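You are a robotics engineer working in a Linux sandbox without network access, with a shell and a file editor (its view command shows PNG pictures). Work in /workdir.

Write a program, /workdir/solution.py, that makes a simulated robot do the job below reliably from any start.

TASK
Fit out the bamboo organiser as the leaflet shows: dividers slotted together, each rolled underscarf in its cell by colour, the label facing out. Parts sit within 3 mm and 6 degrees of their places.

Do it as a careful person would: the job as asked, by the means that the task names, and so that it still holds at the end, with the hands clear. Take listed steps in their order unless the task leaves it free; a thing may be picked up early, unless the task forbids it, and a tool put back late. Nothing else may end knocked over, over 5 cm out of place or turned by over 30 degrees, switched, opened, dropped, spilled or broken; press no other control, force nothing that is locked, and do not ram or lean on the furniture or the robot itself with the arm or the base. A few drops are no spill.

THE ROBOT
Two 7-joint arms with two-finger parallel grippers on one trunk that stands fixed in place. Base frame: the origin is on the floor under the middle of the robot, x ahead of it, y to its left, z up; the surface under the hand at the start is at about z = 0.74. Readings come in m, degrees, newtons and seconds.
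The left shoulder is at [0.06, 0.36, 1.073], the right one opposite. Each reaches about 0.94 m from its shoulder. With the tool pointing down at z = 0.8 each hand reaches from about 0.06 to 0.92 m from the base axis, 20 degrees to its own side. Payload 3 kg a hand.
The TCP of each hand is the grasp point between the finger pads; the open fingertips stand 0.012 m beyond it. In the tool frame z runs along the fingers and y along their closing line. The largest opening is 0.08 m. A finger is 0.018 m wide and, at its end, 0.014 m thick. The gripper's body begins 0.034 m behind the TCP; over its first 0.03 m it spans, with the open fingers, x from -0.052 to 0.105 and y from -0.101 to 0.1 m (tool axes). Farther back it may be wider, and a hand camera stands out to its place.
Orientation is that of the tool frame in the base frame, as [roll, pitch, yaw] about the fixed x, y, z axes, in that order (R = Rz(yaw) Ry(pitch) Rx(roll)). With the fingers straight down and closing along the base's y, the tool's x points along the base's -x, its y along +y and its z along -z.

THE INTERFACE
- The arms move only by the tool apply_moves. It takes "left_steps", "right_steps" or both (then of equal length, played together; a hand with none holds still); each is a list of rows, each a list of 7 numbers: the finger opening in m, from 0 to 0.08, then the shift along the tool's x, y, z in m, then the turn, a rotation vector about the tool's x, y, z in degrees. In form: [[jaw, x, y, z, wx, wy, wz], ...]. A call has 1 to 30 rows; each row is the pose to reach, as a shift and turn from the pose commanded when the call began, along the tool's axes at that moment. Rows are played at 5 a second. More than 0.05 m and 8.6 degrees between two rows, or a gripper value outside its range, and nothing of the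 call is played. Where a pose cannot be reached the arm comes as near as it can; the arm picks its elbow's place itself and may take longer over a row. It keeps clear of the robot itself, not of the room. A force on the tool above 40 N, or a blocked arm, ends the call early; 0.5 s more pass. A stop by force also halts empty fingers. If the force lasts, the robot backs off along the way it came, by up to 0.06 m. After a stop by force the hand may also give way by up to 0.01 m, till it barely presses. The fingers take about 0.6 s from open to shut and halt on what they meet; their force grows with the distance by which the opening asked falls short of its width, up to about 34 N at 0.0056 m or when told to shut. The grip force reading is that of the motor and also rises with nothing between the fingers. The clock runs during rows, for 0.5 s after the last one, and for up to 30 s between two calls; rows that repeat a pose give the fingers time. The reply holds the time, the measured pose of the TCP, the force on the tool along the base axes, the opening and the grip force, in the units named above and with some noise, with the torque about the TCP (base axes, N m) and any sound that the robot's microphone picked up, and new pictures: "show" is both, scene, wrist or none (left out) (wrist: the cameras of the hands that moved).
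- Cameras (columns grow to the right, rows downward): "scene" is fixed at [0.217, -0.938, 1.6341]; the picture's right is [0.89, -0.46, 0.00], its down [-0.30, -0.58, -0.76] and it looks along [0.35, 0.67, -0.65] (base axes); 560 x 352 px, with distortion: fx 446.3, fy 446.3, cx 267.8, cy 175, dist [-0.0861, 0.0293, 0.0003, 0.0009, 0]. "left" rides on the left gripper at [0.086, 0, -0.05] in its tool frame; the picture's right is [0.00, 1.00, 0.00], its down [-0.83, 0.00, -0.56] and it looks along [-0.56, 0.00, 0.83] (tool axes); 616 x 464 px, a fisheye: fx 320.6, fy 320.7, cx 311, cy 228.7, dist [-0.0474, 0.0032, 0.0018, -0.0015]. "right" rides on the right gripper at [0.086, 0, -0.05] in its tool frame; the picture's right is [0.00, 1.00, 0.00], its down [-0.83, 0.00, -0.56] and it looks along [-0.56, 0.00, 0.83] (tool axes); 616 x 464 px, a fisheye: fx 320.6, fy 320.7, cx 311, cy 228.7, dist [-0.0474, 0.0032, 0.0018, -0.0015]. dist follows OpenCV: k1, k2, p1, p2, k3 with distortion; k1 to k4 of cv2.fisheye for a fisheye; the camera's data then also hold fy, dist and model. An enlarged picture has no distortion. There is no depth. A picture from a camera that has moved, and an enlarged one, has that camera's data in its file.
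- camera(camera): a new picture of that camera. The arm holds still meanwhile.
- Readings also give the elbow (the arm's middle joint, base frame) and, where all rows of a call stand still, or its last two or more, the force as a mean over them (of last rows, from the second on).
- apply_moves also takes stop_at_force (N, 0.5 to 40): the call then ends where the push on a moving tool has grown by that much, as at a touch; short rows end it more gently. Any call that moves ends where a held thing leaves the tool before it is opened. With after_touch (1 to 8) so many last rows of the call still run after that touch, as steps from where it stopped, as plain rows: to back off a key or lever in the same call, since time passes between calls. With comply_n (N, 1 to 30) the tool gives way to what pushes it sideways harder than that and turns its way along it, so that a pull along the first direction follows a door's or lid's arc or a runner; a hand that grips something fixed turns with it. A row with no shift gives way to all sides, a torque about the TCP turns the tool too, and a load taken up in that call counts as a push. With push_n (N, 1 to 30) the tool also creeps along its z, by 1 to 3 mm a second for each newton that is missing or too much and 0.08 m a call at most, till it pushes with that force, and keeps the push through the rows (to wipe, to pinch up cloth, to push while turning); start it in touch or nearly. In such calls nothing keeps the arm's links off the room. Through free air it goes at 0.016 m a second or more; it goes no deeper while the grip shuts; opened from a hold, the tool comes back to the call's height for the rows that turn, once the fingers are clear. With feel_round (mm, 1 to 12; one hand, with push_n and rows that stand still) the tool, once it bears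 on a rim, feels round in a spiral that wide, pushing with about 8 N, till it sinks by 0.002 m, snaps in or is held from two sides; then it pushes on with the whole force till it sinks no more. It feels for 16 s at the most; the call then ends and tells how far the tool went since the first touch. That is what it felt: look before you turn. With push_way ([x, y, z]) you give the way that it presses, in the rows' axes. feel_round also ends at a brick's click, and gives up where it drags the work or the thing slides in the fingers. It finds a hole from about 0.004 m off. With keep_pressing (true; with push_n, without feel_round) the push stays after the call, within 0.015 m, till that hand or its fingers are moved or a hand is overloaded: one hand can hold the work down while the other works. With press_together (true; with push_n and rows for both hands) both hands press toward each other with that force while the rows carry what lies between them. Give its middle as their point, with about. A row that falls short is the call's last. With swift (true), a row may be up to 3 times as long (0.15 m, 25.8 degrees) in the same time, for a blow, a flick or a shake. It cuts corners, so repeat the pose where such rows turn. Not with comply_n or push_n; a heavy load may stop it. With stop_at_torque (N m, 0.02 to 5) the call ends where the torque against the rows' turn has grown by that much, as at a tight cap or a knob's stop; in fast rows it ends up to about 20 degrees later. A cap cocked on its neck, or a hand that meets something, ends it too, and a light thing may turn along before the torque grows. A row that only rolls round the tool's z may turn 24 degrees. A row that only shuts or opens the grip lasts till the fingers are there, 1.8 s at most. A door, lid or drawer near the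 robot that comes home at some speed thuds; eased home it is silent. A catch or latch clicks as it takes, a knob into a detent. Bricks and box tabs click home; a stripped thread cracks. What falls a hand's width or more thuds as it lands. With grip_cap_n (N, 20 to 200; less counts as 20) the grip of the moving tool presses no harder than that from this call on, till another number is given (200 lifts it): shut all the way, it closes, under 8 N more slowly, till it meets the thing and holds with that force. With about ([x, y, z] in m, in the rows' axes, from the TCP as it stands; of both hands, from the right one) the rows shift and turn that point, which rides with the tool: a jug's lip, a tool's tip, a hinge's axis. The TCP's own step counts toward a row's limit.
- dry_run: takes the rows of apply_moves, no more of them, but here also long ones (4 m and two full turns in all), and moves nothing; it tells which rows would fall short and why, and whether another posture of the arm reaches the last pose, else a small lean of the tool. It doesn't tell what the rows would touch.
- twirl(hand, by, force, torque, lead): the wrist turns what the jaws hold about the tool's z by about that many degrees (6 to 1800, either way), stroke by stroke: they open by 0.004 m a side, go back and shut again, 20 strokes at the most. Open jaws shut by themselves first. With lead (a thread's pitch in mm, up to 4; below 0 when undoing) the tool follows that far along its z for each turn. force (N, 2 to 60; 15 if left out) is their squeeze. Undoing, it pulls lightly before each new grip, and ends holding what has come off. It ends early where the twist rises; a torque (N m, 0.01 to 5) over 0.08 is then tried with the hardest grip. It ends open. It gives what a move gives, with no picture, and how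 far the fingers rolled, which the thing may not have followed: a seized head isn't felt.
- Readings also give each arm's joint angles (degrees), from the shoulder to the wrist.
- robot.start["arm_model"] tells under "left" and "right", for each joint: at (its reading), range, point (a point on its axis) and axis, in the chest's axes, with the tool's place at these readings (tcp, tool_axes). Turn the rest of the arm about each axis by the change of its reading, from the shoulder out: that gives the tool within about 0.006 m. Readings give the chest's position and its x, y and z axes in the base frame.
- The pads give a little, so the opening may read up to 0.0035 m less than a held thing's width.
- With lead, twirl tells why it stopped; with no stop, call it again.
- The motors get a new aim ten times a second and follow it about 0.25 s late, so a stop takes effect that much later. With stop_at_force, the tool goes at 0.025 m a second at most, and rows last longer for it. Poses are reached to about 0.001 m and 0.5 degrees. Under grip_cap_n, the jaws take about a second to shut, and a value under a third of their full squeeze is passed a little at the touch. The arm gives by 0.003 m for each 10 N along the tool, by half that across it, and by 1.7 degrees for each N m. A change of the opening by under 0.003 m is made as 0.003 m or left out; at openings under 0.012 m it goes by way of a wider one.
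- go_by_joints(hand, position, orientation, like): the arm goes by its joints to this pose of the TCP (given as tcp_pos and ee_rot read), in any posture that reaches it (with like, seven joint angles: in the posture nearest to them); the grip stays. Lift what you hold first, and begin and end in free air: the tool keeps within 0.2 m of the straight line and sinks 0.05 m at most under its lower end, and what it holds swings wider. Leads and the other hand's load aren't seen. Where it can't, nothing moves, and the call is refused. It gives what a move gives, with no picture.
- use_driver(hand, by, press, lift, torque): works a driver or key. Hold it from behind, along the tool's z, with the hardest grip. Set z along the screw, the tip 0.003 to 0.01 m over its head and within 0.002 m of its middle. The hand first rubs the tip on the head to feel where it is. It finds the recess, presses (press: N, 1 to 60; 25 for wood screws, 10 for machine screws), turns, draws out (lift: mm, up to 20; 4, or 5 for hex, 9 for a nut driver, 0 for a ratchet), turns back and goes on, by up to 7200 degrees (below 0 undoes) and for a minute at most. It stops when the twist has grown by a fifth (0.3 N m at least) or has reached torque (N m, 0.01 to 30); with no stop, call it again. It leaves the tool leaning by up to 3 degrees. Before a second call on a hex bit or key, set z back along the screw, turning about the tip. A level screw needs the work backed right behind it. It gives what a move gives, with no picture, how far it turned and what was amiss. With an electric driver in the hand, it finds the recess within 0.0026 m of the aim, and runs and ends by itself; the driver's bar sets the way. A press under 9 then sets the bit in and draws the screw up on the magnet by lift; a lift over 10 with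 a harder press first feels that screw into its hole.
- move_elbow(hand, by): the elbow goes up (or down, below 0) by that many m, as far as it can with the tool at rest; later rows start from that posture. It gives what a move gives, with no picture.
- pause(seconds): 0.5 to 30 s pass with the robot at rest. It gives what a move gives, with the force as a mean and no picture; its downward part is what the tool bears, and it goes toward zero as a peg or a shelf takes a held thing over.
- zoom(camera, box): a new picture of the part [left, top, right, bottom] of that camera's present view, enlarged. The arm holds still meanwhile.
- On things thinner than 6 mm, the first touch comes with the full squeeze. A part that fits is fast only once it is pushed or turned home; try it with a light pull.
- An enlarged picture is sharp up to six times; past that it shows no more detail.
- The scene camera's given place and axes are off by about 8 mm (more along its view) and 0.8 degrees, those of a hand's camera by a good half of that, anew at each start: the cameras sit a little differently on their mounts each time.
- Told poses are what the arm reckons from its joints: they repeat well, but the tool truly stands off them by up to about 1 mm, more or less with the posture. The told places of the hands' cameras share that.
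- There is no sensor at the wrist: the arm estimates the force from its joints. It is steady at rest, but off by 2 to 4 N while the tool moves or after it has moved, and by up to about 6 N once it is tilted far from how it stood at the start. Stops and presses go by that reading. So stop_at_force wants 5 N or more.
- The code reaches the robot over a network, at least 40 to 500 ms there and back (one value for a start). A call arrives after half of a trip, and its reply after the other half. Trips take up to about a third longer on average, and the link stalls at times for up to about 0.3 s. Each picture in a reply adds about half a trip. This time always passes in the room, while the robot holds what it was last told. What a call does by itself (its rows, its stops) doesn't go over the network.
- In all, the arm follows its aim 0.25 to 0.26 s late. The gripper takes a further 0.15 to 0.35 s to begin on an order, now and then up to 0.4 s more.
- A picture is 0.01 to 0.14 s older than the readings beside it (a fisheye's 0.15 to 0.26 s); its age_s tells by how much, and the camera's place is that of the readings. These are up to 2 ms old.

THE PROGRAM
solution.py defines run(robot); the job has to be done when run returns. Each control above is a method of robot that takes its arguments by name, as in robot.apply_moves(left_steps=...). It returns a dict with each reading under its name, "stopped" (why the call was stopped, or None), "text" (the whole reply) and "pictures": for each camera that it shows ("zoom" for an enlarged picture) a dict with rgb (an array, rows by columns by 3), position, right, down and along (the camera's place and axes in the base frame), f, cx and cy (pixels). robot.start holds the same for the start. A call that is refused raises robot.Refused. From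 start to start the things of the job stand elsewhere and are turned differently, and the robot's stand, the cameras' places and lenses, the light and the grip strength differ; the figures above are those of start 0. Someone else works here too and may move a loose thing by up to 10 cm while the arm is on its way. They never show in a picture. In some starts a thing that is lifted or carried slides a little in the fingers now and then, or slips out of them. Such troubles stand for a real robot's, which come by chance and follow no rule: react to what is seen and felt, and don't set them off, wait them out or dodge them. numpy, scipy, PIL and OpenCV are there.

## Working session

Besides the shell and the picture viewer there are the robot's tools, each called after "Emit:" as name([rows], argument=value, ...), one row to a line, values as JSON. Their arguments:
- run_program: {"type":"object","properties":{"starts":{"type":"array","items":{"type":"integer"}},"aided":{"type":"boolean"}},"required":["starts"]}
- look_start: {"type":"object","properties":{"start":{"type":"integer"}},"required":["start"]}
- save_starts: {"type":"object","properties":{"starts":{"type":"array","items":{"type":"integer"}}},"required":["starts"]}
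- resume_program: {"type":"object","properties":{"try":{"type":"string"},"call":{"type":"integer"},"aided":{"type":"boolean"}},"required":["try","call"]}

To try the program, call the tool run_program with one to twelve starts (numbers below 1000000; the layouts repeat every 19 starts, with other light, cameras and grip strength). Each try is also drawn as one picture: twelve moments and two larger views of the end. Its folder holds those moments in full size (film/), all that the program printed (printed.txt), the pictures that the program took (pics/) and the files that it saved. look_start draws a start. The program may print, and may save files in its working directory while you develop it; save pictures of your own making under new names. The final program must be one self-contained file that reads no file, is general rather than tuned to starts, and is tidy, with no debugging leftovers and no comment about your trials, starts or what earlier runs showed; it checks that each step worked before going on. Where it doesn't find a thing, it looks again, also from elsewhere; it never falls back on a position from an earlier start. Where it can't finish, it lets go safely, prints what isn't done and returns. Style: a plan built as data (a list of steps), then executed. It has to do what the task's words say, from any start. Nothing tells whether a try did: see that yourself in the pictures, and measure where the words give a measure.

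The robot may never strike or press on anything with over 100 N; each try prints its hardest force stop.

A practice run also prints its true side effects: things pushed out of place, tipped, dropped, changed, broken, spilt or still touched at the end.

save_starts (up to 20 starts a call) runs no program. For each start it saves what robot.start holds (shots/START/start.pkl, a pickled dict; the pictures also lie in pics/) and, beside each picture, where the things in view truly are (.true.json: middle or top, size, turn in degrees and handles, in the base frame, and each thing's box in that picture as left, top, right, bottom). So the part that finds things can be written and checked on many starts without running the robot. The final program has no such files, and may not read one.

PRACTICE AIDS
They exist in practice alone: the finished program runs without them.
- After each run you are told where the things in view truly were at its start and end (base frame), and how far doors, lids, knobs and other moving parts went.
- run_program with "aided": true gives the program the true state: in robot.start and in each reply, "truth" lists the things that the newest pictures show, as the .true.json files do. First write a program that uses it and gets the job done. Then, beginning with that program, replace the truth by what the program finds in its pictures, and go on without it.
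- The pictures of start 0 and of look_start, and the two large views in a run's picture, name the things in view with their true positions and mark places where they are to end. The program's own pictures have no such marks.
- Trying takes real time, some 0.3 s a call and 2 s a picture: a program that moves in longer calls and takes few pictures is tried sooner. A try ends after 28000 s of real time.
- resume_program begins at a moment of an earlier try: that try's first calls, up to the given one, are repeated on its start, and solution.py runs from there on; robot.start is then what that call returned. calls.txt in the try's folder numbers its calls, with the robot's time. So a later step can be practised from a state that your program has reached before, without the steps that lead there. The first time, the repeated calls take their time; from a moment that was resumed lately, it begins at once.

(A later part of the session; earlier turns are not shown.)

Emit:
run_program(starts=[20,22,25,28,30,31,32,33,34,37], aided=true)

```text
start 20: the program ran to its end; ended at 190 s after 116 calls; force stops 0; side effects: none; picture: runs/007_start20/film.png
truly, at the start (base frame, m): bamboo organiser middle [0.572, 0.045, 0.765], turned -8.0 degrees; long divider middle [0.586, 0.351, 0.765], turned 28.0 degrees; short divider middle [0.621, 0.284, 0.765], turned 28.0 degrees; long divider middle [0.604, 0.318, 0.765], turned 28.0 degrees; short divider middle [0.639, 0.25, 0.765], turned 28.0 degrees; label card middle [0.657, 0.217, 0.768], turned 28.0 degrees; rolled underscarf middle [0.659, -0.215, 0.774], turned 97.0 degrees; rolled underscarf middle [0.757, -0.242, 0.774], turned 52.0 degrees; rolled underscarf middle [0.466, -0.113, 0.774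], turned -78.0 degrees; rolled underscarf middle [0.737, 0.069, 0.774], turned 160.0 degrees; rolled underscarf middle [0.559, -0.34, 0.774], turned 2.0 degrees; rolled underscarf middle [0.751, -0.126, 0.774], turned 52.0 degrees; rolled underscarf middle [0.501, -0.192, 0.774], turned 7.0 degrees; rolled underscarf middle [0.708, -0.326, 0.774], turned 59.0 degrees; rolled underscarf middle [0.883, -0.183, 0.774], turned 112.0 degrees; divider rack middle [0.621, 0.284, 0.748], turned -62.0 degrees
truly, at the end (base frame, m): bamboo organiser middle [0.572, 0.045, 0.765], turned -8.0 degrees; long divider middle [0.576, 0.075, 0.768], turned -8.0 degrees; short divider middle [0.604, 0.043, 0.768], turned -98.0 degrees; long divider middle [0.611, 0.303, 0.759], turned 28.0 degrees; short divider middle [0.541, 0.052, 0.768], turned -98.0 degrees; label card middle [0.657, 0.216, 0.768], turned 28.0 degrees; rolled underscarf middle [0.501, 0.003, 0.782], turned 153.0 degrees; rolled underscarf middle [0.564, -0.007, 0.782], turned 64.0 degrees; rolled underscarf middle [0.627, -0.017, 0.782], turned -97.0 degrees; rolled underscarf middle [0.508, 0.056, 0.782], turned -143.0 degrees; rolled underscarf middle [0.571, 0.047, 0.782], turned -2.0 degrees; rolled underscarf middle [0.636, 0.039, 0.782], turned 33.0 degrees; rolled underscarf middle [0.516, 0.111, 0.782], turned 108.0 degrees; rolled underscarf middle [0.579, 0.102, 0.782], turned 41.0 degrees; rolled underscarf middle [0.883, -0.183, 0.774], turned 112.0 degrees; divider rack middle [0.622, 0.284, 0.748], turned -62.0 degrees
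15 long d lift [ -0. -16.  73.] tilt 90 w 0.0 stopped in row 3 (left hand): the held thing left the tool; the commanded pose is now the measured one
16 long d carry [-0. 72. -9.] tilt 0 w 0.0 
17 long d hover [ -1.  -1. -16.] tilt 0 w 0.0 
lifts 12

start 22: the program ran to its end; ended at 219 s after 112 calls; force stops 0; side effects: none; picture: runs/007_start22/film.png
truly, at the start (base frame, m): bamboo organiser middle [0.665, 0.054, 0.765], turned -14.0 degrees; long divider middle [0.681, 0.4, 0.765], turned 20.0 degrees; short divider middle [0.708, 0.329, 0.765], turned 20.0 degrees; long divider middle [0.694, 0.365, 0.765], turned 20.0 degrees; short divider middle [0.721, 0.293, 0.765], turned 20.0 degrees; label card middle [0.734, 0.258, 0.768], turned 20.0 degrees; rolled underscarf middle [0.684, -0.252, 0.774], turned 77.0 degrees; rolled underscarf middle [0.764, -0.357, 0.774], turned 82.0 degrees; rolled underscarf middle [0.565, -0.164, 0.774], turned 165.0 degrees; rolled underscarf middle [0.8, -0.136, 0.774], turned -132.0 degrees; rolled underscarf middle [0.569, -0.347, 0.774], turned 73.0 degrees; rolled underscarf middle [0.656, -0.127, 0.774], turned 2.0 degrees; rolled underscarf middle [0.569, -0.241, 0.774], turned -19.0 degrees; rolled underscarf middle [0.659, -0.348, 0.774], turned 1.0 degrees; rolled underscarf middle [0.796, -0.231, 0.774], turned 110.0 degrees; divider rack middle [0.708, 0.329, 0.748], turned -70.0 degrees
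truly, at the end (base frame, m): bamboo organiser middle [0.665, 0.054, 0.765], turned -14.0 degrees; long divider middle [0.672, 0.083, 0.768], turned -14.0 degrees; short divider middle [0.697, 0.049, 0.768], turned -104.0 degrees; long divider middle [0.659, 0.03, 0.768], turned -14.0 degrees; short divider middle [0.635, 0.064, 0.768], turned -104.0 degrees; label card middle [0.733, 0.258, 0.768], turned 20.0 degrees; rolled underscarf middle [0.589, 0.018, 0.782], turned 126.0 degrees; rolled underscarf middle [0.654, 0.004, 0.782], turned 57.0 degrees; rolled underscarf middle [0.715, -0.011, 0.782], turned 138.0 degrees; rolled underscarf middle [0.603, 0.072, 0.782], turned -157.0 degrees; rolled underscarf middle [0.668, 0.056, 0.782], turned 63.0 degrees; rolled underscarf middle [0.729, 0.042, 0.782], turned -8.0 degrees; rolled underscarf middle [0.615, 0.125, 0.782], turned 77.0 degrees; rolled underscarf middle [0.678, 0.111, 0.782], turned 7.0 degrees; rolled underscarf middle [0.796, -0.231, 0.774], turned 110.0 degrees; organiser leaflet middle [0.973, -0.025, 0.873], turned -84.0 degrees
108 rolled carry [ 0. -1.  4.] tilt 0 w 0.0439 
lifts 12

start 25: the program ran to its end; ended at 151 s after 96 calls; force stops 4, the hardest at 47 N; side effects: none; picture: runs/007_start25/film.png
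truly, at the start (base frame, m): bamboo organiser middle [0.709, 0.055, 0.765], turned 150.0 degrees; long divider middle [0.698, 0.411, 0.765], turned 8.0 degrees; short divider middle [0.709, 0.336, 0.765], turned 8.0 degrees; long divider middle [0.703, 0.373, 0.765], turned 8.0 degrees; short divider middle [0.714, 0.298, 0.765], turned 8.0 degrees; label card middle [0.719, 0.261, 0.768], turned 8.0 degrees; rolled underscarf middle [0.682, -0.215, 0.774], turned 91.0 degrees; rolled underscarf middle [0.829, -0.301, 0.774], turned -105.0 degrees; rolled underscarf middle [0.502, -0.12, 0.774], turned -92.0 degrees; rolled underscarf middle [0.776, -0.124, 0.774], turned 24.0 degrees; rolled underscarf middle [0.492, -0.225, 0.774], turned -97.0 degrees; rolled underscarf middle [0.63, -0.123, 0.774], turned -74.0 degrees; rolled underscarf middle [0.582, -0.211, 0.774], turned 20.0 degrees; rolled underscarf middle [0.605, -0.297, 0.774], turned -119.0 degrees; rolled underscarf middle [0.808, -0.197, 0.774], turned -1.0 degrees; short arm middle [0.574, -0.415, 0.754], turned 0.0 degrees
truly, at the end (base frame, m): bamboo organiser middle [0.73, 0.031, 0.765], turned 151.0 degrees; long divider middle [0.716, 0.004, 0.768], turned -29.0 degrees; short divider middle [0.678, 0.048, 0.782], turned 29.0 degrees; long divider middle [0.708, -0.024, 0.771], turned -29.0 degrees; short divider middle [0.758, 0.004, 0.789], turned 48.0 degrees; label card middle [0.719, 0.262, 0.768], turned 8.0 degrees; rolled underscarf middle [0.682, -0.215, 0.774], turned 91.0 degrees; rolled underscarf middle [0.829, -0.301, 0.774], turned -105.0 degrees; rolled underscarf middle [0.698, 0.108, 0.782], turned -72.0 degrees; rolled underscarf middle [0.776, -0.123, 0.774],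 turned 24.0 degrees; rolled underscarf middle [0.743, 0.036, 0.771], turned 120.0 degrees; rolled underscarf middle [0.728, 0.025, 0.816], turned 72.0 degrees; rolled underscarf middle [0.752, -0.047, 0.82], turned -41.0 degrees; rolled underscarf middle [0.675, -0.003, 0.799], turned -114.0 degrees; rolled underscarf middle [0.81, -0.153, 0.774], turned -36.0 degrees; divider rack middle [0.708, 0.337, 0.748], turned -82.0 degrees
63 rolled carry [ 6. 18. 97.] tilt 0 w 0.0 stopped in row 3 (right hand): the held thing left the tool; the commanded pose is now the measured one
64 rolled hover [-43. -63. -65.] tilt 13 w 0.0 
72 rolled carry [14.  0. -5.] tilt 35 w 0.0442 
73 rolled hover [ 2.  0. -2.] tilt 43 w 0.0445 
lifts 10 box moved

start 28: the program ran to its end; ended at 202 s after 113 calls; force stops 0; side effects: none; picture: runs/007_start28/film.png
truly, at the start (base frame, m): bamboo organiser middle [0.632, 0.031, 0.765], turned -101.0 degrees; long divider middle [0.646, 0.328, 0.765], turned -26.0 degrees; short divider middle [0.613, 0.26, 0.765], turned -26.0 degrees; long divider middle [0.63, 0.294, 0.765], turned -26.0 degrees; short divider middle [0.597, 0.225, 0.765], turned -26.0 degrees; label card middle [0.58, 0.191, 0.768], turned -26.0 degrees; rolled underscarf middle [0.716, -0.231, 0.774], turned -10.0 degrees; rolled underscarf middle [0.905, -0.236, 0.774], turned 125.0 degrees; rolled underscarf middle [0.579, -0.142, 0.774], turned -167.0 degrees; rolled underscarf middle [0.751, -0.147, 0.774], turned -56.0 degrees; rolled underscarf middle [0.553, -0.349, 0.774], turned -26.0 degrees; rolled underscarf middle [0.654, -0.152, 0.774], turned -26.0 degrees; rolled underscarf middle [0.464, -0.109, 0.774], turned -147.0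 degrees; rolled underscarf middle [0.591, -0.237, 0.774], turned -95.0 degrees; rolled underscarf middle [0.816, -0.234, 0.774], turned 47.0 degrees; divider rack middle [0.613, 0.26, 0.748], turned -116.0 degrees
truly, at the end (base frame, m): bamboo organiser middle [0.632, 0.031, 0.765], turned -101.0 degrees; long divider middle [0.661, 0.025, 0.768], turned -101.0 degrees; short divider middle [0.628, -0.002, 0.768], turned -11.0 degrees; long divider middle [0.607, 0.035, 0.768], turned -101.0 degrees; short divider middle [0.64, 0.061, 0.768], turned -11.0 degrees; label card middle [0.58, 0.191, 0.768], turned -26.0 degrees; rolled underscarf middle [0.594, 0.104, 0.782], turned 47.0 degrees; rolled underscarf middle [0.905, -0.236, 0.774], turned 125.0 degrees; rolled underscarf middle [0.568, -0.022, 0.782], turned 163.0 degrees; rolled underscarf middle [0.647, 0.094, 0.782], turned -70.0 degrees; rolled underscarf middle [0.636, 0.03, 0.782], turned -56.0 degrees; rolled underscarf middle [0.621, -0.032, 0.782], turned 33.0 degrees; rolled underscarf middle [0.701, 0.083, 0.782], turned -101.0 degrees; rolled underscarf middle [0.689, 0.021, 0.782], turned -125.0 degrees; rolled underscarf middle [0.675, -0.044, 0.782], turned 92.0 degrees; divider rack middle [0.613, 0.259, 0.748], turned -116.0 degrees
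MOVED 0 [ 0.716 -0.231  0.774] [ 0.668 -0.209  0.774]
lifts 12

start 30: the program ran to its end; ended at 196 s after 112 calls; force stops 0; side effects: none; picture: runs/007_start30/film.png
truly, at the start (base frame, m): bamboo organiser middle [0.554, 0.056, 0.765], turned 108.0 degrees; long divider middle [0.578, 0.401, 0.765], turned 19.0 degrees; short divider middle [0.602, 0.329, 0.765], turned 19.0 degrees; long divider middle [0.59, 0.365, 0.765], turned 19.0 degrees; short divider middle [0.615, 0.293, 0.765], turned 19.0 degrees; label card middle [0.627, 0.257, 0.768], turned 19.0 degrees; rolled underscarf middle [0.618, -0.218, 0.774], turned 88.0 degrees; rolled underscarf middle [0.855, -0.203, 0.774], turned -110.0 degrees; rolled underscarf middle [0.506, -0.122, 0.774], turned -169.0 degrees; rolled underscarf middle [0.706, -0.134, 0.774], turned -33.0 degrees; rolled underscarf middle [0.498, -0.315, 0.774], turned 49.0 degrees; rolled underscarf middle [0.608, -0.13, 0.774], turned -8.0 degrees; rolled underscarf middle [0.46, -0.212, 0.774], turned 18.0 degrees; rolled underscarf middle [0.69, -0.359, 0.774], turned -116.0 degrees; rolled underscarf middle [0.708, -0.26, 0.774], turned 13.0 degrees; divider rack middle [0.602, 0.329, 0.748], turned -71.0 degrees
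truly, at the end (base frame, m): bamboo organiser middle [0.554, 0.056, 0.765], turned 108.0 degrees; long divider middle [0.525, 0.047, 0.768], turned -72.0 degrees; short divider middle [0.541, 0.086, 0.768], turned 18.0 degrees; long divider middle [0.577, 0.064, 0.768], turned -72.0 degrees; short divider middle [0.561, 0.025, 0.768], turned 18.0 degrees; label card middle [0.627, 0.257, 0.768], turned 19.0 degrees; rolled underscarf middle [0.623, 0.011, 0.782], turned 110.0 degrees; rolled underscarf middle [0.855, -0.203, 0.774], turned -110.0 degrees; rolled underscarf middle [0.585, 0.133, 0.782], turned 108.0 degrees; rolled underscarf middle [0.571, -0.005, 0.782], turned -56.0 degrees; rolled underscarf middle [0.552, 0.055, 0.782], turned -18.0 degrees; rolled underscarf middle [0.531, 0.116, 0.782], turned 8.0 degrees; rolled underscarf middle [0.519, -0.023, 0.782], turned -65.0 degrees; rolled underscarf middle [0.5, 0.037, 0.782], turned 160.0 degrees; rolled underscarf middle [0.479, 0.098, 0.782], turned 35.0 degrees; divider rack middle [0.602, 0.329, 0.748], turned -71.0 degrees
lifts 12

start 31: the program ran to its end; ended at 182 s after 103 calls; force stops 0; side effects: none; picture: runs/007_start31/film.png
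truly, at the start (base frame, m): bamboo organiser middle [0.659, 0.074, 0.765], turned 170.0 degrees; long divider middle [0.609, 0.387, 0.765], turned 14.0 degrees; short divider middle [0.628, 0.313, 0.765], turned 14.0 degrees; long divider middle [0.618, 0.35, 0.765], turned 14.0 degrees; short divider middle [0.637, 0.276, 0.765], turned 14.0 degrees; label card middle [0.646, 0.24, 0.768], turned 14.0 degrees; rolled underscarf middle [0.587, -0.238, 0.774], turned 83.0 degrees; rolled underscarf middle [0.878, -0.209, 0.774], turned 0.0 degrees; rolled underscarf middle [0.567, -0.111, 0.774], turned 80.0 degrees; rolled underscarf middle [0.78, -0.098, 0.774], turned -161.0 degrees; rolled underscarf middle [0.47, -0.33, 0.774], turned 27.0 degrees; rolled underscarf middle [0.658, -0.148, 0.774], turned -35.0 degrees; rolled underscarf middle [0.384, -0.141, 0.774], turned 177.0 degrees; rolled underscarf middle [0.682, -0.334, 0.774], turned 29.0 degrees; rolled underscarf middle [0.663, -0.251, 0.774], turned 96.0 degrees; short arm middle [0.574, -0.415, 0.754], turned 0.0 degrees
truly, at the end (base frame, m): bamboo organiser middle [0.659, 0.074, 0.765], turned 170.0 degrees; long divider middle [0.654, 0.044, 0.768], turned -10.0 degrees; short divider middle [0.627, 0.077, 0.768], turned -100.0 degrees; long divider middle [0.664, 0.099, 0.768], turned -10.0 degrees; short divider middle [0.691, 0.066, 0.768], turned -100.0 degrees; label card middle [0.645, 0.244, 0.768], turned 14.0 degrees; rolled underscarf middle [0.587, -0.238, 0.774], turned 83.0 degrees; rolled underscarf middle [0.878, -0.209, 0.774], turned 0.0 degrees; rolled underscarf middle [0.604, 0.137, 0.782], turned 179.0 degrees; rolled underscarf middle [0.721, 0.061, 0.782],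 turned -107.0 degrees; rolled underscarf middle [0.658, 0.072, 0.782], turned 21.0 degrees; rolled underscarf middle [0.595, 0.084, 0.782], turned 4.0 degrees; rolled underscarf middle [0.712, 0.006, 0.782], turned -128.0 degrees; rolled underscarf middle [0.65, 0.019, 0.782], turned 128.0 degrees; rolled underscarf middle [0.586, 0.029, 0.782], turned 165.0 degrees; divider rack middle [0.628, 0.313, 0.748], turned -76.0 degrees
lifts 11

start 32: the program ran to its end; ended at 200 s after 123 calls; force stops 0; side effects: none; picture: runs/007_start32/film.png
truly, at the start (base frame, m): bamboo organiser middle [0.672, 0.064, 0.765], turned 82.0 degrees; long divider middle [0.745, 0.406, 0.765], turned 17.0 degrees; short divider middle [0.767, 0.333, 0.765], turned 17.0 degrees; long divider middle [0.756, 0.37, 0.765], turned 17.0 degrees; short divider middle [0.778, 0.297, 0.765], turned 17.0 degrees; label card middle [0.789, 0.26, 0.768], turned 17.0 degrees; rolled underscarf middle [0.709, -0.188, 0.774], turned 80.0 degrees; rolled underscarf middle [0.796, -0.316, 0.774], turned 36.0 degrees; rolled underscarf middle [0.493, -0.16, 0.774], turned -65.0 degrees; rolled underscarf middle [0.714, -0.118, 0.774], turned -9.0 degrees; rolled underscarf middle [0.593, -0.323, 0.774], turned -21.0 degrees; rolled underscarf middle [0.6, -0.139, 0.774], turned 101.0 degrees; rolled underscarf middle [0.618, -0.216, 0.774], turned 20.0 degrees; rolled underscarf middle [0.711, -0.334, 0.774], turned 62.0 degrees; rolled underscarf middle [0.783, -0.193, 0.774], turned 64.0 degrees; short arm middle [0.574, -0.415, 0.754], turned 0.0 degrees
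truly, at the end (base frame, m): bamboo organiser middle [0.672, 0.064, 0.765], turned 82.0 degrees; long divider middle [0.642, 0.068, 0.768], turned -98.0 degrees; short divider middle [0.674, 0.096, 0.768], turned -8.0 degrees; long divider middle [0.697, 0.06, 0.768], turned -98.0 degrees; short divider middle [0.665, 0.033, 0.768], turned -8.0 degrees; label card middle [0.789, 0.261, 0.768], turned 17.0 degrees; rolled underscarf middle [0.716, -0.006, 0.782], turned 174.0 degrees; rolled underscarf middle [0.724, 0.057, 0.782], turned 130.0 degrees; rolled underscarf middle [0.734, 0.12, 0.782], turned -93.0 degrees; rolled underscarf middle [0.661, 0.001, 0.782], turned -36.0 degrees; rolled underscarf middle [0.67, 0.065, 0.782], turned -48.0 degrees; rolled underscarf middle [0.679, 0.128, 0.782], turned 135.0 degrees; rolled underscarf middle [0.607, 0.008, 0.782], turned 98.0 degrees; rolled underscarf middle [0.614, 0.072, 0.782], turned 81.0 degrees; rolled underscarf middle [0.623, 0.135, 0.782], turned 111.0 degrees; divider rack middle [0.767, 0.334, 0.748], turned -73.0 degrees
lifts 13

start 33: the program ran to its end; ended at 163 s after 103 calls; force stops 3, the hardest at 51 N; side effects: none; picture: runs/007_start33/film.png
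truly, at the start (base frame, m): bamboo organiser middle [0.658, 0.109, 0.765], turned -99.0 degrees; long divider middle [0.585, 0.433, 0.765], turned 15.0 degrees; short divider middle [0.604, 0.359, 0.765], turned 15.0 degrees; long divider middle [0.595, 0.396, 0.765], turned 15.0 degrees; short divider middle [0.614, 0.322, 0.765], turned 15.0 degrees; label card middle [0.623, 0.286, 0.768], turned 15.0 degrees; rolled underscarf middle [0.538, -0.157, 0.774], turned 105.0 degrees; rolled underscarf middle [0.687, -0.259, 0.774], turned 135.0 degrees; rolled underscarf middle [0.485, -0.065, 0.774], turned 56.0 degrees; rolled underscarf middle [0.733, -0.061, 0.774], turned -133.0 degrees; rolled underscarf middle [0.613, -0.233, 0.774], turned -82.0 degrees; rolled underscarf middle [0.617, -0.097, 0.774], turned -44.0 degrees; rolled underscarf middle [0.476, -0.264, 0.774], turned 27.0 degrees; rolled underscarf middle [0.608, -0.299, 0.774], turned -178.0 degrees; rolled underscarf middle [0.761, -0.135, 0.774], turned 84.0 degrees; medium arm middle [0.694, -0.365, 0.754], turned 0.0 degrees
truly, at the end (base frame, m): bamboo organiser middle [0.658, 0.109, 0.765], turned -99.0 degrees; long divider middle [0.578, 0.46, 0.752], turned 15.0 degrees; short divider middle [0.655, 0.077, 0.768], turned -9.0 degrees; long divider middle [0.633, 0.113, 0.768], turned -99.0 degrees; short divider middle [0.665, 0.141, 0.768], turned -9.0 degrees; label card middle [0.623, 0.286, 0.768], turned 15.0 degrees; rolled underscarf middle [0.595, 0.051, 0.799], turned 175.0 degrees; rolled underscarf middle [0.607, 0.123, 0.782], turned -83.0 degrees; rolled underscarf middle [0.62, 0.096, 0.836], turned 10.0 degrees; rolled underscarf middle [0.733, -0.061, 0.774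], turned -133.0 degrees; rolled underscarf middle [0.654, 0.043, 0.782], turned -7.0 degrees; rolled underscarf middle [0.66, 0.105, 0.798], turned 25.0 degrees; rolled underscarf middle [0.723, 0.163, 0.782], turned 31.0 degrees; rolled underscarf middle [0.608, -0.299, 0.774], turned -178.0 degrees; rolled underscarf middle [0.705, 0.037, 0.782], turned 176.0 degrees; divider rack middle [0.604, 0.359, 0.748], turned -75.0 degrees
6 long d lift [ -1. -38.  66.] tilt 0 w 0.0 stopped in row 3 (left hand): the held thing left the tool; the commanded pose is now the measured one
7 long d carry [ 272. -100.    2.] tilt 0 w 0.0 
8 long d hover [  1.   0. -18.] tilt 0 w 0.0 
43 rolled carry [ 1. -0.  4.] tilt 0 w 0.0439 
100 rolled hover [ 3. -1. -1.] tilt 8 w 0.045 stopped in row 2 (right hand): the force on the tool passed its limit at 43 N (the readings are from after the stop); the commanded pose is now the measured one
lifts 11

start 34: the program ran to its end; ended at 189 s after 103 calls; force stops 0; side effects: none; picture: runs/007_start34/film.png
truly, at the start (base frame, m): bamboo organiser middle [0.672, 0.076, 0.765], turned 172.0 degrees; long divider middle [0.593, 0.395, 0.765], turned 38.0 degrees; short divider middle [0.639, 0.334, 0.765], turned 38.0 degrees; long divider middle [0.616, 0.364, 0.765], turned 38.0 degrees; short divider middle [0.662, 0.304, 0.765], turned 38.0 degrees; label card middle [0.685, 0.274, 0.768], turned 38.0 degrees; rolled underscarf middle [0.626, -0.229, 0.774], turned 114.0 degrees; rolled underscarf middle [0.788, -0.306, 0.774], turned 118.0 degrees; rolled underscarf middle [0.52, -0.097, 0.774], turned -5.0 degrees; rolled underscarf middle [0.751, -0.098, 0.774], turned 77.0 degrees; rolled underscarf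 middle [0.381, -0.163, 0.774], turned 164.0 degrees; rolled underscarf middle [0.622, -0.076, 0.774], turned -55.0 degrees; rolled underscarf middle [0.456, -0.195, 0.774], turned 106.0 degrees; rolled underscarf middle [0.667, -0.318, 0.774], turned -4.0 degrees; rolled underscarf middle [0.811, -0.231, 0.774], turned 78.0 degrees; divider rack middle [0.639, 0.334, 0.748], turned -52.0 degrees
truly, at the end (base frame, m): bamboo organiser middle [0.672, 0.076, 0.765], turned 172.0 degrees; long divider middle [0.668, 0.046, 0.768], turned -8.0 degrees; short divider middle [0.64, 0.078, 0.768], turned -98.0 degrees; long divider middle [0.675, 0.101, 0.768], turned -8.0 degrees; short divider middle [0.703, 0.069, 0.768], turned -98.0 degrees; label card middle [0.685, 0.274, 0.768], turned 38.0 degrees; rolled underscarf middle [0.626, -0.229, 0.774], turned 114.0 degrees; rolled underscarf middle [0.678, 0.127, 0.782], turned -171.0 degrees; rolled underscarf middle [0.618, 0.137, 0.782], turned 21.0 degrees; rolled underscarf middle [0.751, -0.098, 0.774], turned 77.0 degrees; rolled underscarf middle [0.671, 0.073, 0.782], turned 175.0 degrees; rolled underscarf middle [0.623, -0.076, 0.774], turned -44.0 degrees; rolled underscarf middle [0.727, 0.01, 0.782], turned 146.0 degrees; rolled underscarf middle [0.663, 0.019, 0.782], turned 82.0 degrees; rolled underscarf middle [0.601, 0.028, 0.782], turned 59.0 degrees; divider rack middle [0.639, 0.334, 0.748], turned -52.0 degrees
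80 rolled lift [-1.  1. 95.] tilt 0 w 0.0 stopped in row 3 (right hand): the held thing left the tool; the commanded pose is now the measured one
81 rolled carry [ 42. -36.  -6.] tilt 0 w 0.0 
82 rolled hover [ -1.   1. -34.] tilt 0 w 0.0 
lifts 11

start 37: the program ran to its end; ended at 189 s after 121 calls; force stops 0; side effects: none; picture: runs/007_start37/film.png
truly, at the start (base frame, m): bamboo organiser middle [0.6, 0.064, 0.765], turned -98.0 degrees; long divider middle [0.686, 0.407, 0.765], turned -16.0 degrees; short divider middle [0.665, 0.334, 0.765], turned -16.0 degrees; long divider middle [0.676, 0.37, 0.765], turned -16.0 degrees; short divider middle [0.655, 0.297, 0.765], turned -16.0 degrees; label card middle [0.645, 0.261, 0.768], turned -16.0 degrees; rolled underscarf middle [0.576, -0.19, 0.774], turned 106.0 degrees; rolled underscarf middle [0.804, -0.311, 0.774], turned 98.0 degrees; rolled underscarf middle [0.474, -0.151, 0.774], turned -134.0 degrees; rolled underscarf middle [0.699, -0.1, 0.774], turned -13.0 degrees; rolled underscarf middle [0.542, -0.361, 0.774], turned -62.0 degrees; rolled underscarf middle [0.607, -0.114, 0.774], turned 65.0 degrees; rolled underscarf middle [0.327, -0.102, 0.774], turned 171.0 degrees; rolled underscarf middle [0.615, -0.314, 0.774], turned -14.0 degrees; rolled underscarf middle [0.672, -0.191, 0.774], turned 103.0 degrees; divider rack middle [0.665, 0.334, 0.748], turned -106.0 degrees
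truly, at the end (base frame, m): bamboo organiser middle [0.6, 0.064, 0.765], turned -98.0 degrees; long divider middle [0.63, 0.06, 0.768], turned -98.0 degrees; short divider middle [0.598, 0.032, 0.768], turned -8.0 degrees; long divider middle [0.575, 0.067, 0.768], turned -98.0 degrees; short divider middle [0.607, 0.095, 0.768], turned -8.0 degrees; label card middle [0.645, 0.261, 0.768], turned -16.0 degrees; rolled underscarf middle [0.557, 0.135, 0.782], turned 94.0 degrees; rolled underscarf middle [0.548, 0.072, 0.782], turned 140.0 degrees; rolled underscarf middle [0.538, 0.008, 0.782], turned -71.0 degrees; rolled underscarf middle [0.611, 0.127, 0.782], turned 35.0 degrees; rolled underscarf middle [0.562, -0.273, 0.774], turned -67.0 degrees; rolled underscarf middle [0.592, 0.001, 0.782], turned 38.0 degrees; rolled underscarf middle [0.343, -0.101, 0.774], turned 174.0 degrees; rolled underscarf middle [0.657, 0.056, 0.782], turned -26.0 degrees; rolled underscarf middle [0.647, -0.007, 0.782], turned -164.0 degrees; organiser leaflet middle [0.898, -0.004, 0.873], turned -92.0 degrees
45 rolled carry [ 46. -47.  97.] tilt 0 w 0.0089 stopped in row 3 (right hand): the held thing left the tool; the commanded pose is now the measured one
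46 rolled hover [  45. -155.  -35.] tilt 0 w 0.0 
80 rolled lift [ 1. -0. 99.] tilt 0 w 0.0 
81 rolled carry [ 43. -64. -10.] tilt 0 w 0.0 
82 rolled hover [  2.  -0. -33.] tilt 0 w 0.0 
lifts 13
```

```bash
cd /workdir && ls && ls dev runs && cat dev/base.py && cat dev/vis0.py
```

```text
dev
pics
runs
shots
solution.py
start0
t_sum.py
dev:
base.py
exp1.py
exp2.py
exp3.py
exp4.py
exp5.py
exp6.py
g1.py
g2.py
g3.py
mont.py
vis0.py
x_cam.npy
x_tcp.npy

runs:
002_start0
003_start0
004_start0
005_start0
006_start1
006_start11
006_start3
006_start9
007_start20
007_start22
007_start25
007_start28
007_start30
007_start31
007_start32
007_start33
007_start34
007_start37
import numpy as np, cv2, pickle
from scipy.spatial.transform import Rotation as Rot
from PIL import Image
np.set_printoptions(precision=4,suppress=True,linewidth=200)
def rz(a): return Rot.from_euler('z',a,degrees=True).as_matrix()
def tool(yaw, pitch=0.0, roll=0.0):
    return Rot.from_euler('ZYX', [yaw, -pitch, roll], degrees=True).as_matrix() @ np.diag([-1., 1., -1.])
class Log:
    def __init__(s, robot):
        s.robot=robot; s.start=robot.start; s.Refused=robot.Refused; s.log=[('start',{},robot.start)]; s.last=robot.start
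    def __getattr__(s, name):
        def f(**kw):
            r=getattr(s.robot,name)(**kw); s.log.append((name,kw,r))
            if 'left_tcp_pos' in r: s.last=r
            return r
        return f
    def save(s): pickle.dump(s.log,open('log.pkl','wb'))
class Arm:
    def __init__(s, robot, side):
        s.robot, s.side = robot, side
        s.jaw = 0.08; s.yaw=0
    def get(s,k): return s.robot.last[s.side+'_'+k]
    @property
    def p(s): return np.array(s.get('tcp_pos'))
    @property
    def R(s): return Rot.from_euler('xyz', s.get('ee_rot'), degrees=True).as_matrix()
    @property
    def a(s):
        y,p,r=Rot.from_matrix(s.R@np.diag([-1.,1,-1])).as_euler('ZYX',degrees=True)
        return np.array([s.yaw+(y-s.yaw+180)%360-180,-p,r])
    def go(s, p=None, a=None, jaw=None, step=0.035, ang=8.0, hold=1, **kw):
        p = s.p if p is None else np.array(p, float)
        a = s.a if a is None else np.r_[a,0,0][:3]
        jaw = s.jaw if jaw is None else jaw
        while True:
            p0,R0,a0=s.p,s.R,s.a
            n = max(1, int(np.ceil(max(np.linalg.norm(p-p0) / step, np.linalg.norm(a-a0) / ang))))
            m = min(n, 22)
            rows = [[jaw, *(R0.T@(p-p0) * k / n), *Rot.from_matrix(R0.T@tool(*(a0+(a-a0)*k/n))).as_rotvec(degrees=True)] for k in range(1, m + 1)]
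            rows += [rows[-1]] * hold
            k2=dict(kw)
            if m<n: k2.pop('show',None)
            r = s.robot.apply_moves(**{s.side + '_steps': [[float(x) for x in row] for row in rows]}, **k2)
            s.jaw = jaw; s.yaw=a0[0]+(a[0]-a0[0])*m/n
            if r['stopped']:
                print('STOPPED', r['stopped']); break
            if m == n: break
        print(len(s.robot.log)-1,s.side[0],r['clock'],s.p,((s.p-p)*1000).round(1),(s.a-a).round(2),s.get('joint angles'),s.get('elbow'),'F',s.get('force'),'w',s.get('width'),s.get('gripper_force'),[ (k,r[k]) for k in r if 'reach' in k or 'sound' in k])
        return r
    def look(s):
        return s.robot.camera(camera=s.side)['pictures'][s.side]
def run(robot):
    robot=Log(robot)
    try: main(robot)
    finally: robot.save()
import numpy as np, cv2, pickle
from scipy.spatial.transform import Rotation as Rot
from scipy.optimize import least_squares
from scipy.ndimage import map_coordinates, gaussian_filter1d
from PIL import Image
np.set_printoptions(precision=4,suppress=True,linewidth=200)
def rz(a): return Rot.from_euler('z',a,degrees=True).as_matrix()
def orth(M):
    u,_,v=np.linalg.svd(M); return u@v
class View:
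    def __init__(s,pic):
        s.pic=pic; s.rgb=pic['rgb']
        s.R0=orth(np.array([pic['right'],pic['down'],pic['along']]).T); s.p0=np.array(pic['position'],float)
        s.fish=pic.get('model')=='fisheye'
        s.f=np.array([pic['f'],pic.get('fy',pic['f'])]); s.c=np.array([pic['cx'],pic['cy']])
        s.log=np.log(cv2.GaussianBlur(s.rgb.astype(np.float32),(0,0),0.7)+8)
    def pose(s,m):
        return s.p0+s.R0@m[:3], s.R0@Rot.from_rotvec(m[3:6]).as_matrix()
    def project(s,P,m):
        p,R=s.pose(m); d=(np.asarray(P)-p)@R
        if s.fish:
            r=np.hypot(d[...,0],d[...,1])+1e-12; th=np.arctan2(r,d[...,2]); k=s.pic['dist']; t2=th*th
            g=th*(1+t2*(k[0]+t2*(k[1]+t2*(k[2]+t2*k[3]))))/r
        else: g=1/np.maximum(d[...,2],1e-6)
        return d[...,:2]*g[...,None]*s.f+s.c
    def ray(s,uv,m):
        p,R=s.pose(m); q=(np.asarray(uv,float)-s.c)/s.f
        if s.fish:
            rd=np.linalg.norm(q,axis=-1)+1e-12; th=rd.copy(); k=s.pic['dist']
            for _ in range(12):
                t2=th*th; th=rd/(1+t2*(k[0]+t2*(k[1]+t2*(k[2]+t2*k[3]))))
            d=np.concatenate([q*(np.sin(th)/rd)[...,None],np.cos(th)[...,None]],-1)
        else: d=np.concatenate([q,np.ones(q.shape[:-1]+(1,))],-1)
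        return p,d@R.T
    def onz(s,uv,z,m):
        p,d=s.ray(uv,m); return p+d*((z-p[2])/d[...,2])[...,None]
def find_edges(v,uv,t,r,along=3):
    n=np.stack([-t[:,1],t[:,0]],1)
    o=np.arange(-r-2,r+2.01,0.5); a=np.arange(-along,along+.1,1.0)
    X=uv[:,None,None]+o[None,:,None,None]*n[:,None,None]+a[None,None,:,None]*t[:,None,None]
    X=X.reshape(len(uv),-1,2).astype(np.float32)
    prof=cv2.remap(v.log,X[...,0],X[...,1],cv2.INTER_LINEAR,borderMode=cv2.BORDER_REPLICATE).reshape(len(uv),len(o),len(a),3).mean(2)
    g=np.linalg.norm(gaussian_filter1d(prof,1.0,axis=1,order=1),axis=2)*2
    g[:,:3]=0; g[:,-3:]=0
    k=np.argmax(g*np.exp(-0.5*(o/r)**2),1).clip(1,len(o)-2); i=np.arange(len(uv))
    for _ in range(2):
        k=np.where(g[i,(k+1).clip(0,len(o)-1)]>g[i,k],k+1,np.where(g[i,k-1]>g[i,k],k-1,k)).clip(1,len(o)-2)
    d=0.5*(g[i,k-1]-g[i,k+1])/np.minimum(g[i,k-1]-2*g[i,k]+g[i,k+1],-1e-9)
    return uv+n*(o[k]+0.5*d.clip(-1,1))[:,None],n,g[i,k]
```

```bash
cd /workdir && cat dev/exp6.py && cat dev/g1.py
```

```text
def main(robot):
    import builtins
    L, R = Arm(robot, 'left'), Arm(robot, 'right')
    out=[]
    globals()['print']=lambda *a: out.append(' '.join(map(str,a)))
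    say=builtins.print
    def T(name): return [t for t in robot.last['truth'] if t['name']==name]
    def near(name,p):
        return min(T(name),key=lambda t:np.linalg.norm(np.array(t['centre'])-p))
    def box():
        t=T('bamboo organiser')[0]; Rb=rz(t['yaw']); c=np.array(t['centre'])+Rb@[0,0.0025,-0.025]
        return t['yaw'],lambda *p:c+Rb@np.array(p)/1000
    wrap=lambda a,lo,per=180: lo+(a-lo)%per
    st={}
    def inhand(A,name,tag):
        t=near(name,A.p); d=A.R.T@(np.array(t['centre'])-A.p)*1000
        if tag!='grip' and (np.linalg.norm(d-st['d'])>2.2 or abs(t['tilt']-st['t'])>1):
            say(len(robot.log)-1,name[:6],tag,(d-st['d']).round(0),'tilt',t['tilt'],'w',A.get('width'),robot.last['stopped'] or '')
        st['d']=d; st['t']=t['tilt']
    R.go([0.4,-0.35,1.05],[0,0],show='wrist')
    L.go([0.5,0.22,1.05],[0,-10],show='wrist')
    b0=T('bamboo organiser')[0]
    rolls=[np.array(t['centre']) for t in T('rolled underscarf')]
    parts=sorted([t for t in T('long divider')],key=lambda t:-t['centre'][1])+sorted([t for t in T('short divider')],key=lambda t:-t['centre'][1])
    for t,(tx,ty,ta) in zip(parts,((0,27.5,0),(0,-27.5,0),(32,0,90),(-32,0,90))):
        name=t['name']
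        for k in range(3):
            c=np.array(t['centre']); y=wrap(t['yaw'],-90)
            L.go(c+[0,0,0.075],[y,0],jaw=0.02,step=0.048,hold=0)
            t2=near(name,c)
            if np.linalg.norm(np.array(t2['centre'])-c)<0.003: break
            say('MOVED',t,t2); t=t2
        L.go(c+[0,0,0.013],[y,0],step=0.03,hold=0)
        L.go(jaw=0,hold=0); inhand(L,name,'grip')
        L.go(c+[0,0,0.08],[y,0],step=0.03,hold=0); inhand(L,name,'lift')
        by,B=box(); y=wrap(by+ta,-110)
        L.go(B(tx,ty,105),[y,0],hold=0); inhand(L,name,'carry')
        L.go(B(tx,ty,90),[y,0],step=0.02,hold=0); inhand(L,name,'hover')
        L.go(B(tx,ty,37),[y,0],step=0.005,stop_at_force=8,hold=0)
        L.go(jaw=0.016,hold=0); L.go(B(tx,ty,120),[y,0],step=0.045,hold=0)
    park={L:[0.38,0.33,1.05],R:[0.38,-0.36,1.05]}; sh={L:np.array([0.06,0.36]),R:np.array([0.06,-0.36])}
    cur=L; n=4
    for i in (6,7,8,3,4,5,0,1,2):
        if i>=len(rolls): continue
        name='rolled underscarf'; cx,cy=(i%3-1)*64,(i//3-1)*55; by,B=box()
        c=np.array(near(name,rolls[i])['centre'])
        if np.linalg.norm(c-rolls[i])>0.003: say('EARLIER MOVED',i,rolls[i],c)
        ok=[A for A in (R,L) if max(np.linalg.norm(c[:2]-sh[A]),np.linalg.norm(B(cx,cy,0)[:2]-sh[A]))<0.79]
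        if not ok or B(cx,cy,0)[0]>0.77: continue
        A=ok[0]; n+=1
        if A is not cur: cur.go(cur.p+[0,0,0.05],hold=0); cur.go(park[cur],[0,0],step=0.048,hold=0); cur=A
        for k in range(3):
            oth=[np.array(t['centre']) for t in T(name) if np.linalg.norm(np.array(t['centre'])-c)>0.01]
            y=max(range(-60,61,15),key=lambda y:min(np.linalg.norm(o-c-s*rz(y)@[0,0.045,0]) for o in oth for s in(-1,1)))
            A.go(c+[0,0,0.10],[y,0],jaw=0.06,step=0.048,hold=0)
            c2=np.array(near(name,c)['centre'])
            if np.linalg.norm(c2-c)<0.002: break
            say('MOVED',i,c,c2); c=c2
        A.go(c+[0,0,0.028],[y,0],step=0.03,hold=0)
        A.go(jaw=0,hold=0); inhand(A,name,'grip')
        A.go(c+[0,0,0.125],[y,0],step=0.04,hold=0); inhand(A,name,'lift')
        by,B=box(); y=min((wrap(by+s,-90) for s in(49,-49)),key=abs)
        A.go(B(cx,cy,160),[y,0],hold=0); inhand(A,name,'carry')
        A.go(B(cx,cy,125),[y,0],step=0.03,hold=0); inhand(A,name,'hover')
        A.go(B(cx,cy,71),[y,0],step=0.02,hold=0)
        A.go(jaw=0.053,hold=0); A.go(B(cx,cy,150),[y,0],step=0.045,hold=0)
    b1=T('bamboo organiser')[0]
    say('lifts',n,'box moved' if np.linalg.norm(np.array(b0['centre'])-b1['centre'])>0.004 else '')
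    open('moves.txt','w').write('\n'.join(out))
from vis0 import *
S=pickle.load(open('../runs/004_start0/shots.pkl','rb'))
import sys
mode=sys.argv[1]
ids=[0,1,2,4,6,14,16]
V=[View(S[i]['pic']) for i in ids]
NOMP=np.array([0.086,0,-0.05]); a=np.arcsin(0.5625)
if mode=='tcp':
    for v,i in zip(V,ids):
        d=S[i]['rd']; R=Rot.from_euler('xyz',d['left_ee_rot'],degrees=True).as_matrix()
        v.p0=np.array(d['left_tcp_pos'])+R@NOMP
u=np.linspace(-0.93,0.93,40)
def model(x):
    cx,cy,yaw,z,L0,W0,t=x[6:13]
    P=[];T=[];N=[]
    for L,W in((L0,W0),(L0-2*t,W0-2*t)):
      for s in(-1,1):
        P.append(np.c_[u*L/2,np.full(40,s*W/2),np.zeros(40)]);T.append(np.tile([1,0,0],(40,1)));N.append(np.tile([0,s,0],(40,1)))
        P.append(np.c_[np.full(40,s*L/2),u*W/2,np.zeros(40)]);T.append(np.tile([0,1,0],(40,1)));N.append(np.tile([s,0,0],(40,1)))
    R=rz(np.degrees(yaw))
    return np.vstack(P)@R.T+[cx,cy,z],np.vstack(T)@R.T,np.vstack(N)@R.T
x=np.r_[0.0083,-0.0004,-0.0016,np.radians([-0.5,-0.1,0.1]),0.6482,0.0671,np.radians(163),0.79,0.204,0.177,0.008]
for r in (5,4,3,2,2):
    obs=[]
    P,T,N=model(x)
    for v in V:
        uv=v.project(P,x[:6]); t=v.project(P+T*1e-3,x[:6])-uv; t/=np.linalg.norm(t,axis=1)[:,None]
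        p,_=v.pose(x[:6])
        ok=(uv[:,0]>25)&(uv[:,0]<590)&(uv[:,1]>8)&(uv[:,1]<400)&(np.linalg.norm(uv-[311,229],axis=1)<300)
        ok&=~((uv[:,1]>305)&(((uv[:,0]>60)&(uv[:,0]<195))|((uv[:,0]>390)&(uv[:,0]<530))))
        e,n,g=find_edges(v,uv[ok],t[ok],r)
        obs.append((np.where(ok)[0],e,n,g))
    def res(x):
        P,_,_=model(x)
        return np.concatenate([((v.project(P[i],x[:6])-e)*n).sum(1)*np.minimum(1,g/0.08) for v,(i,e,n,g) in zip(V,obs)])
    s=least_squares(res,x,loss='cauchy',f_scale=max(r/4,0.5),x_scale=1e-3); x=s.x
    print(r,x[:3]*1000,np.degrees(x[3:6]),x[6:8],np.degrees(x[8]),x[9:]*1000,np.median(abs(s.fun)))
P,_,_=model(x)
for v,(i,e,n,g) in zip(V,obs):
    f=lambda y:((v.project(P[i]+y,x[:6])-e)*n).sum(1)*np.minimum(1,g/0.08)
    s=least_squares(lambda y:np.r_[f(y),y*300],np.zeros(3),loss='cauchy',f_scale=0.5,x_scale=1e-3)
    print(len(i),np.median(abs(f(np.zeros(3)))).round(2),s.x*1000,np.median(abs(s.fun)).round(2))
np.save(f'x_{mode}.npy',x)
```

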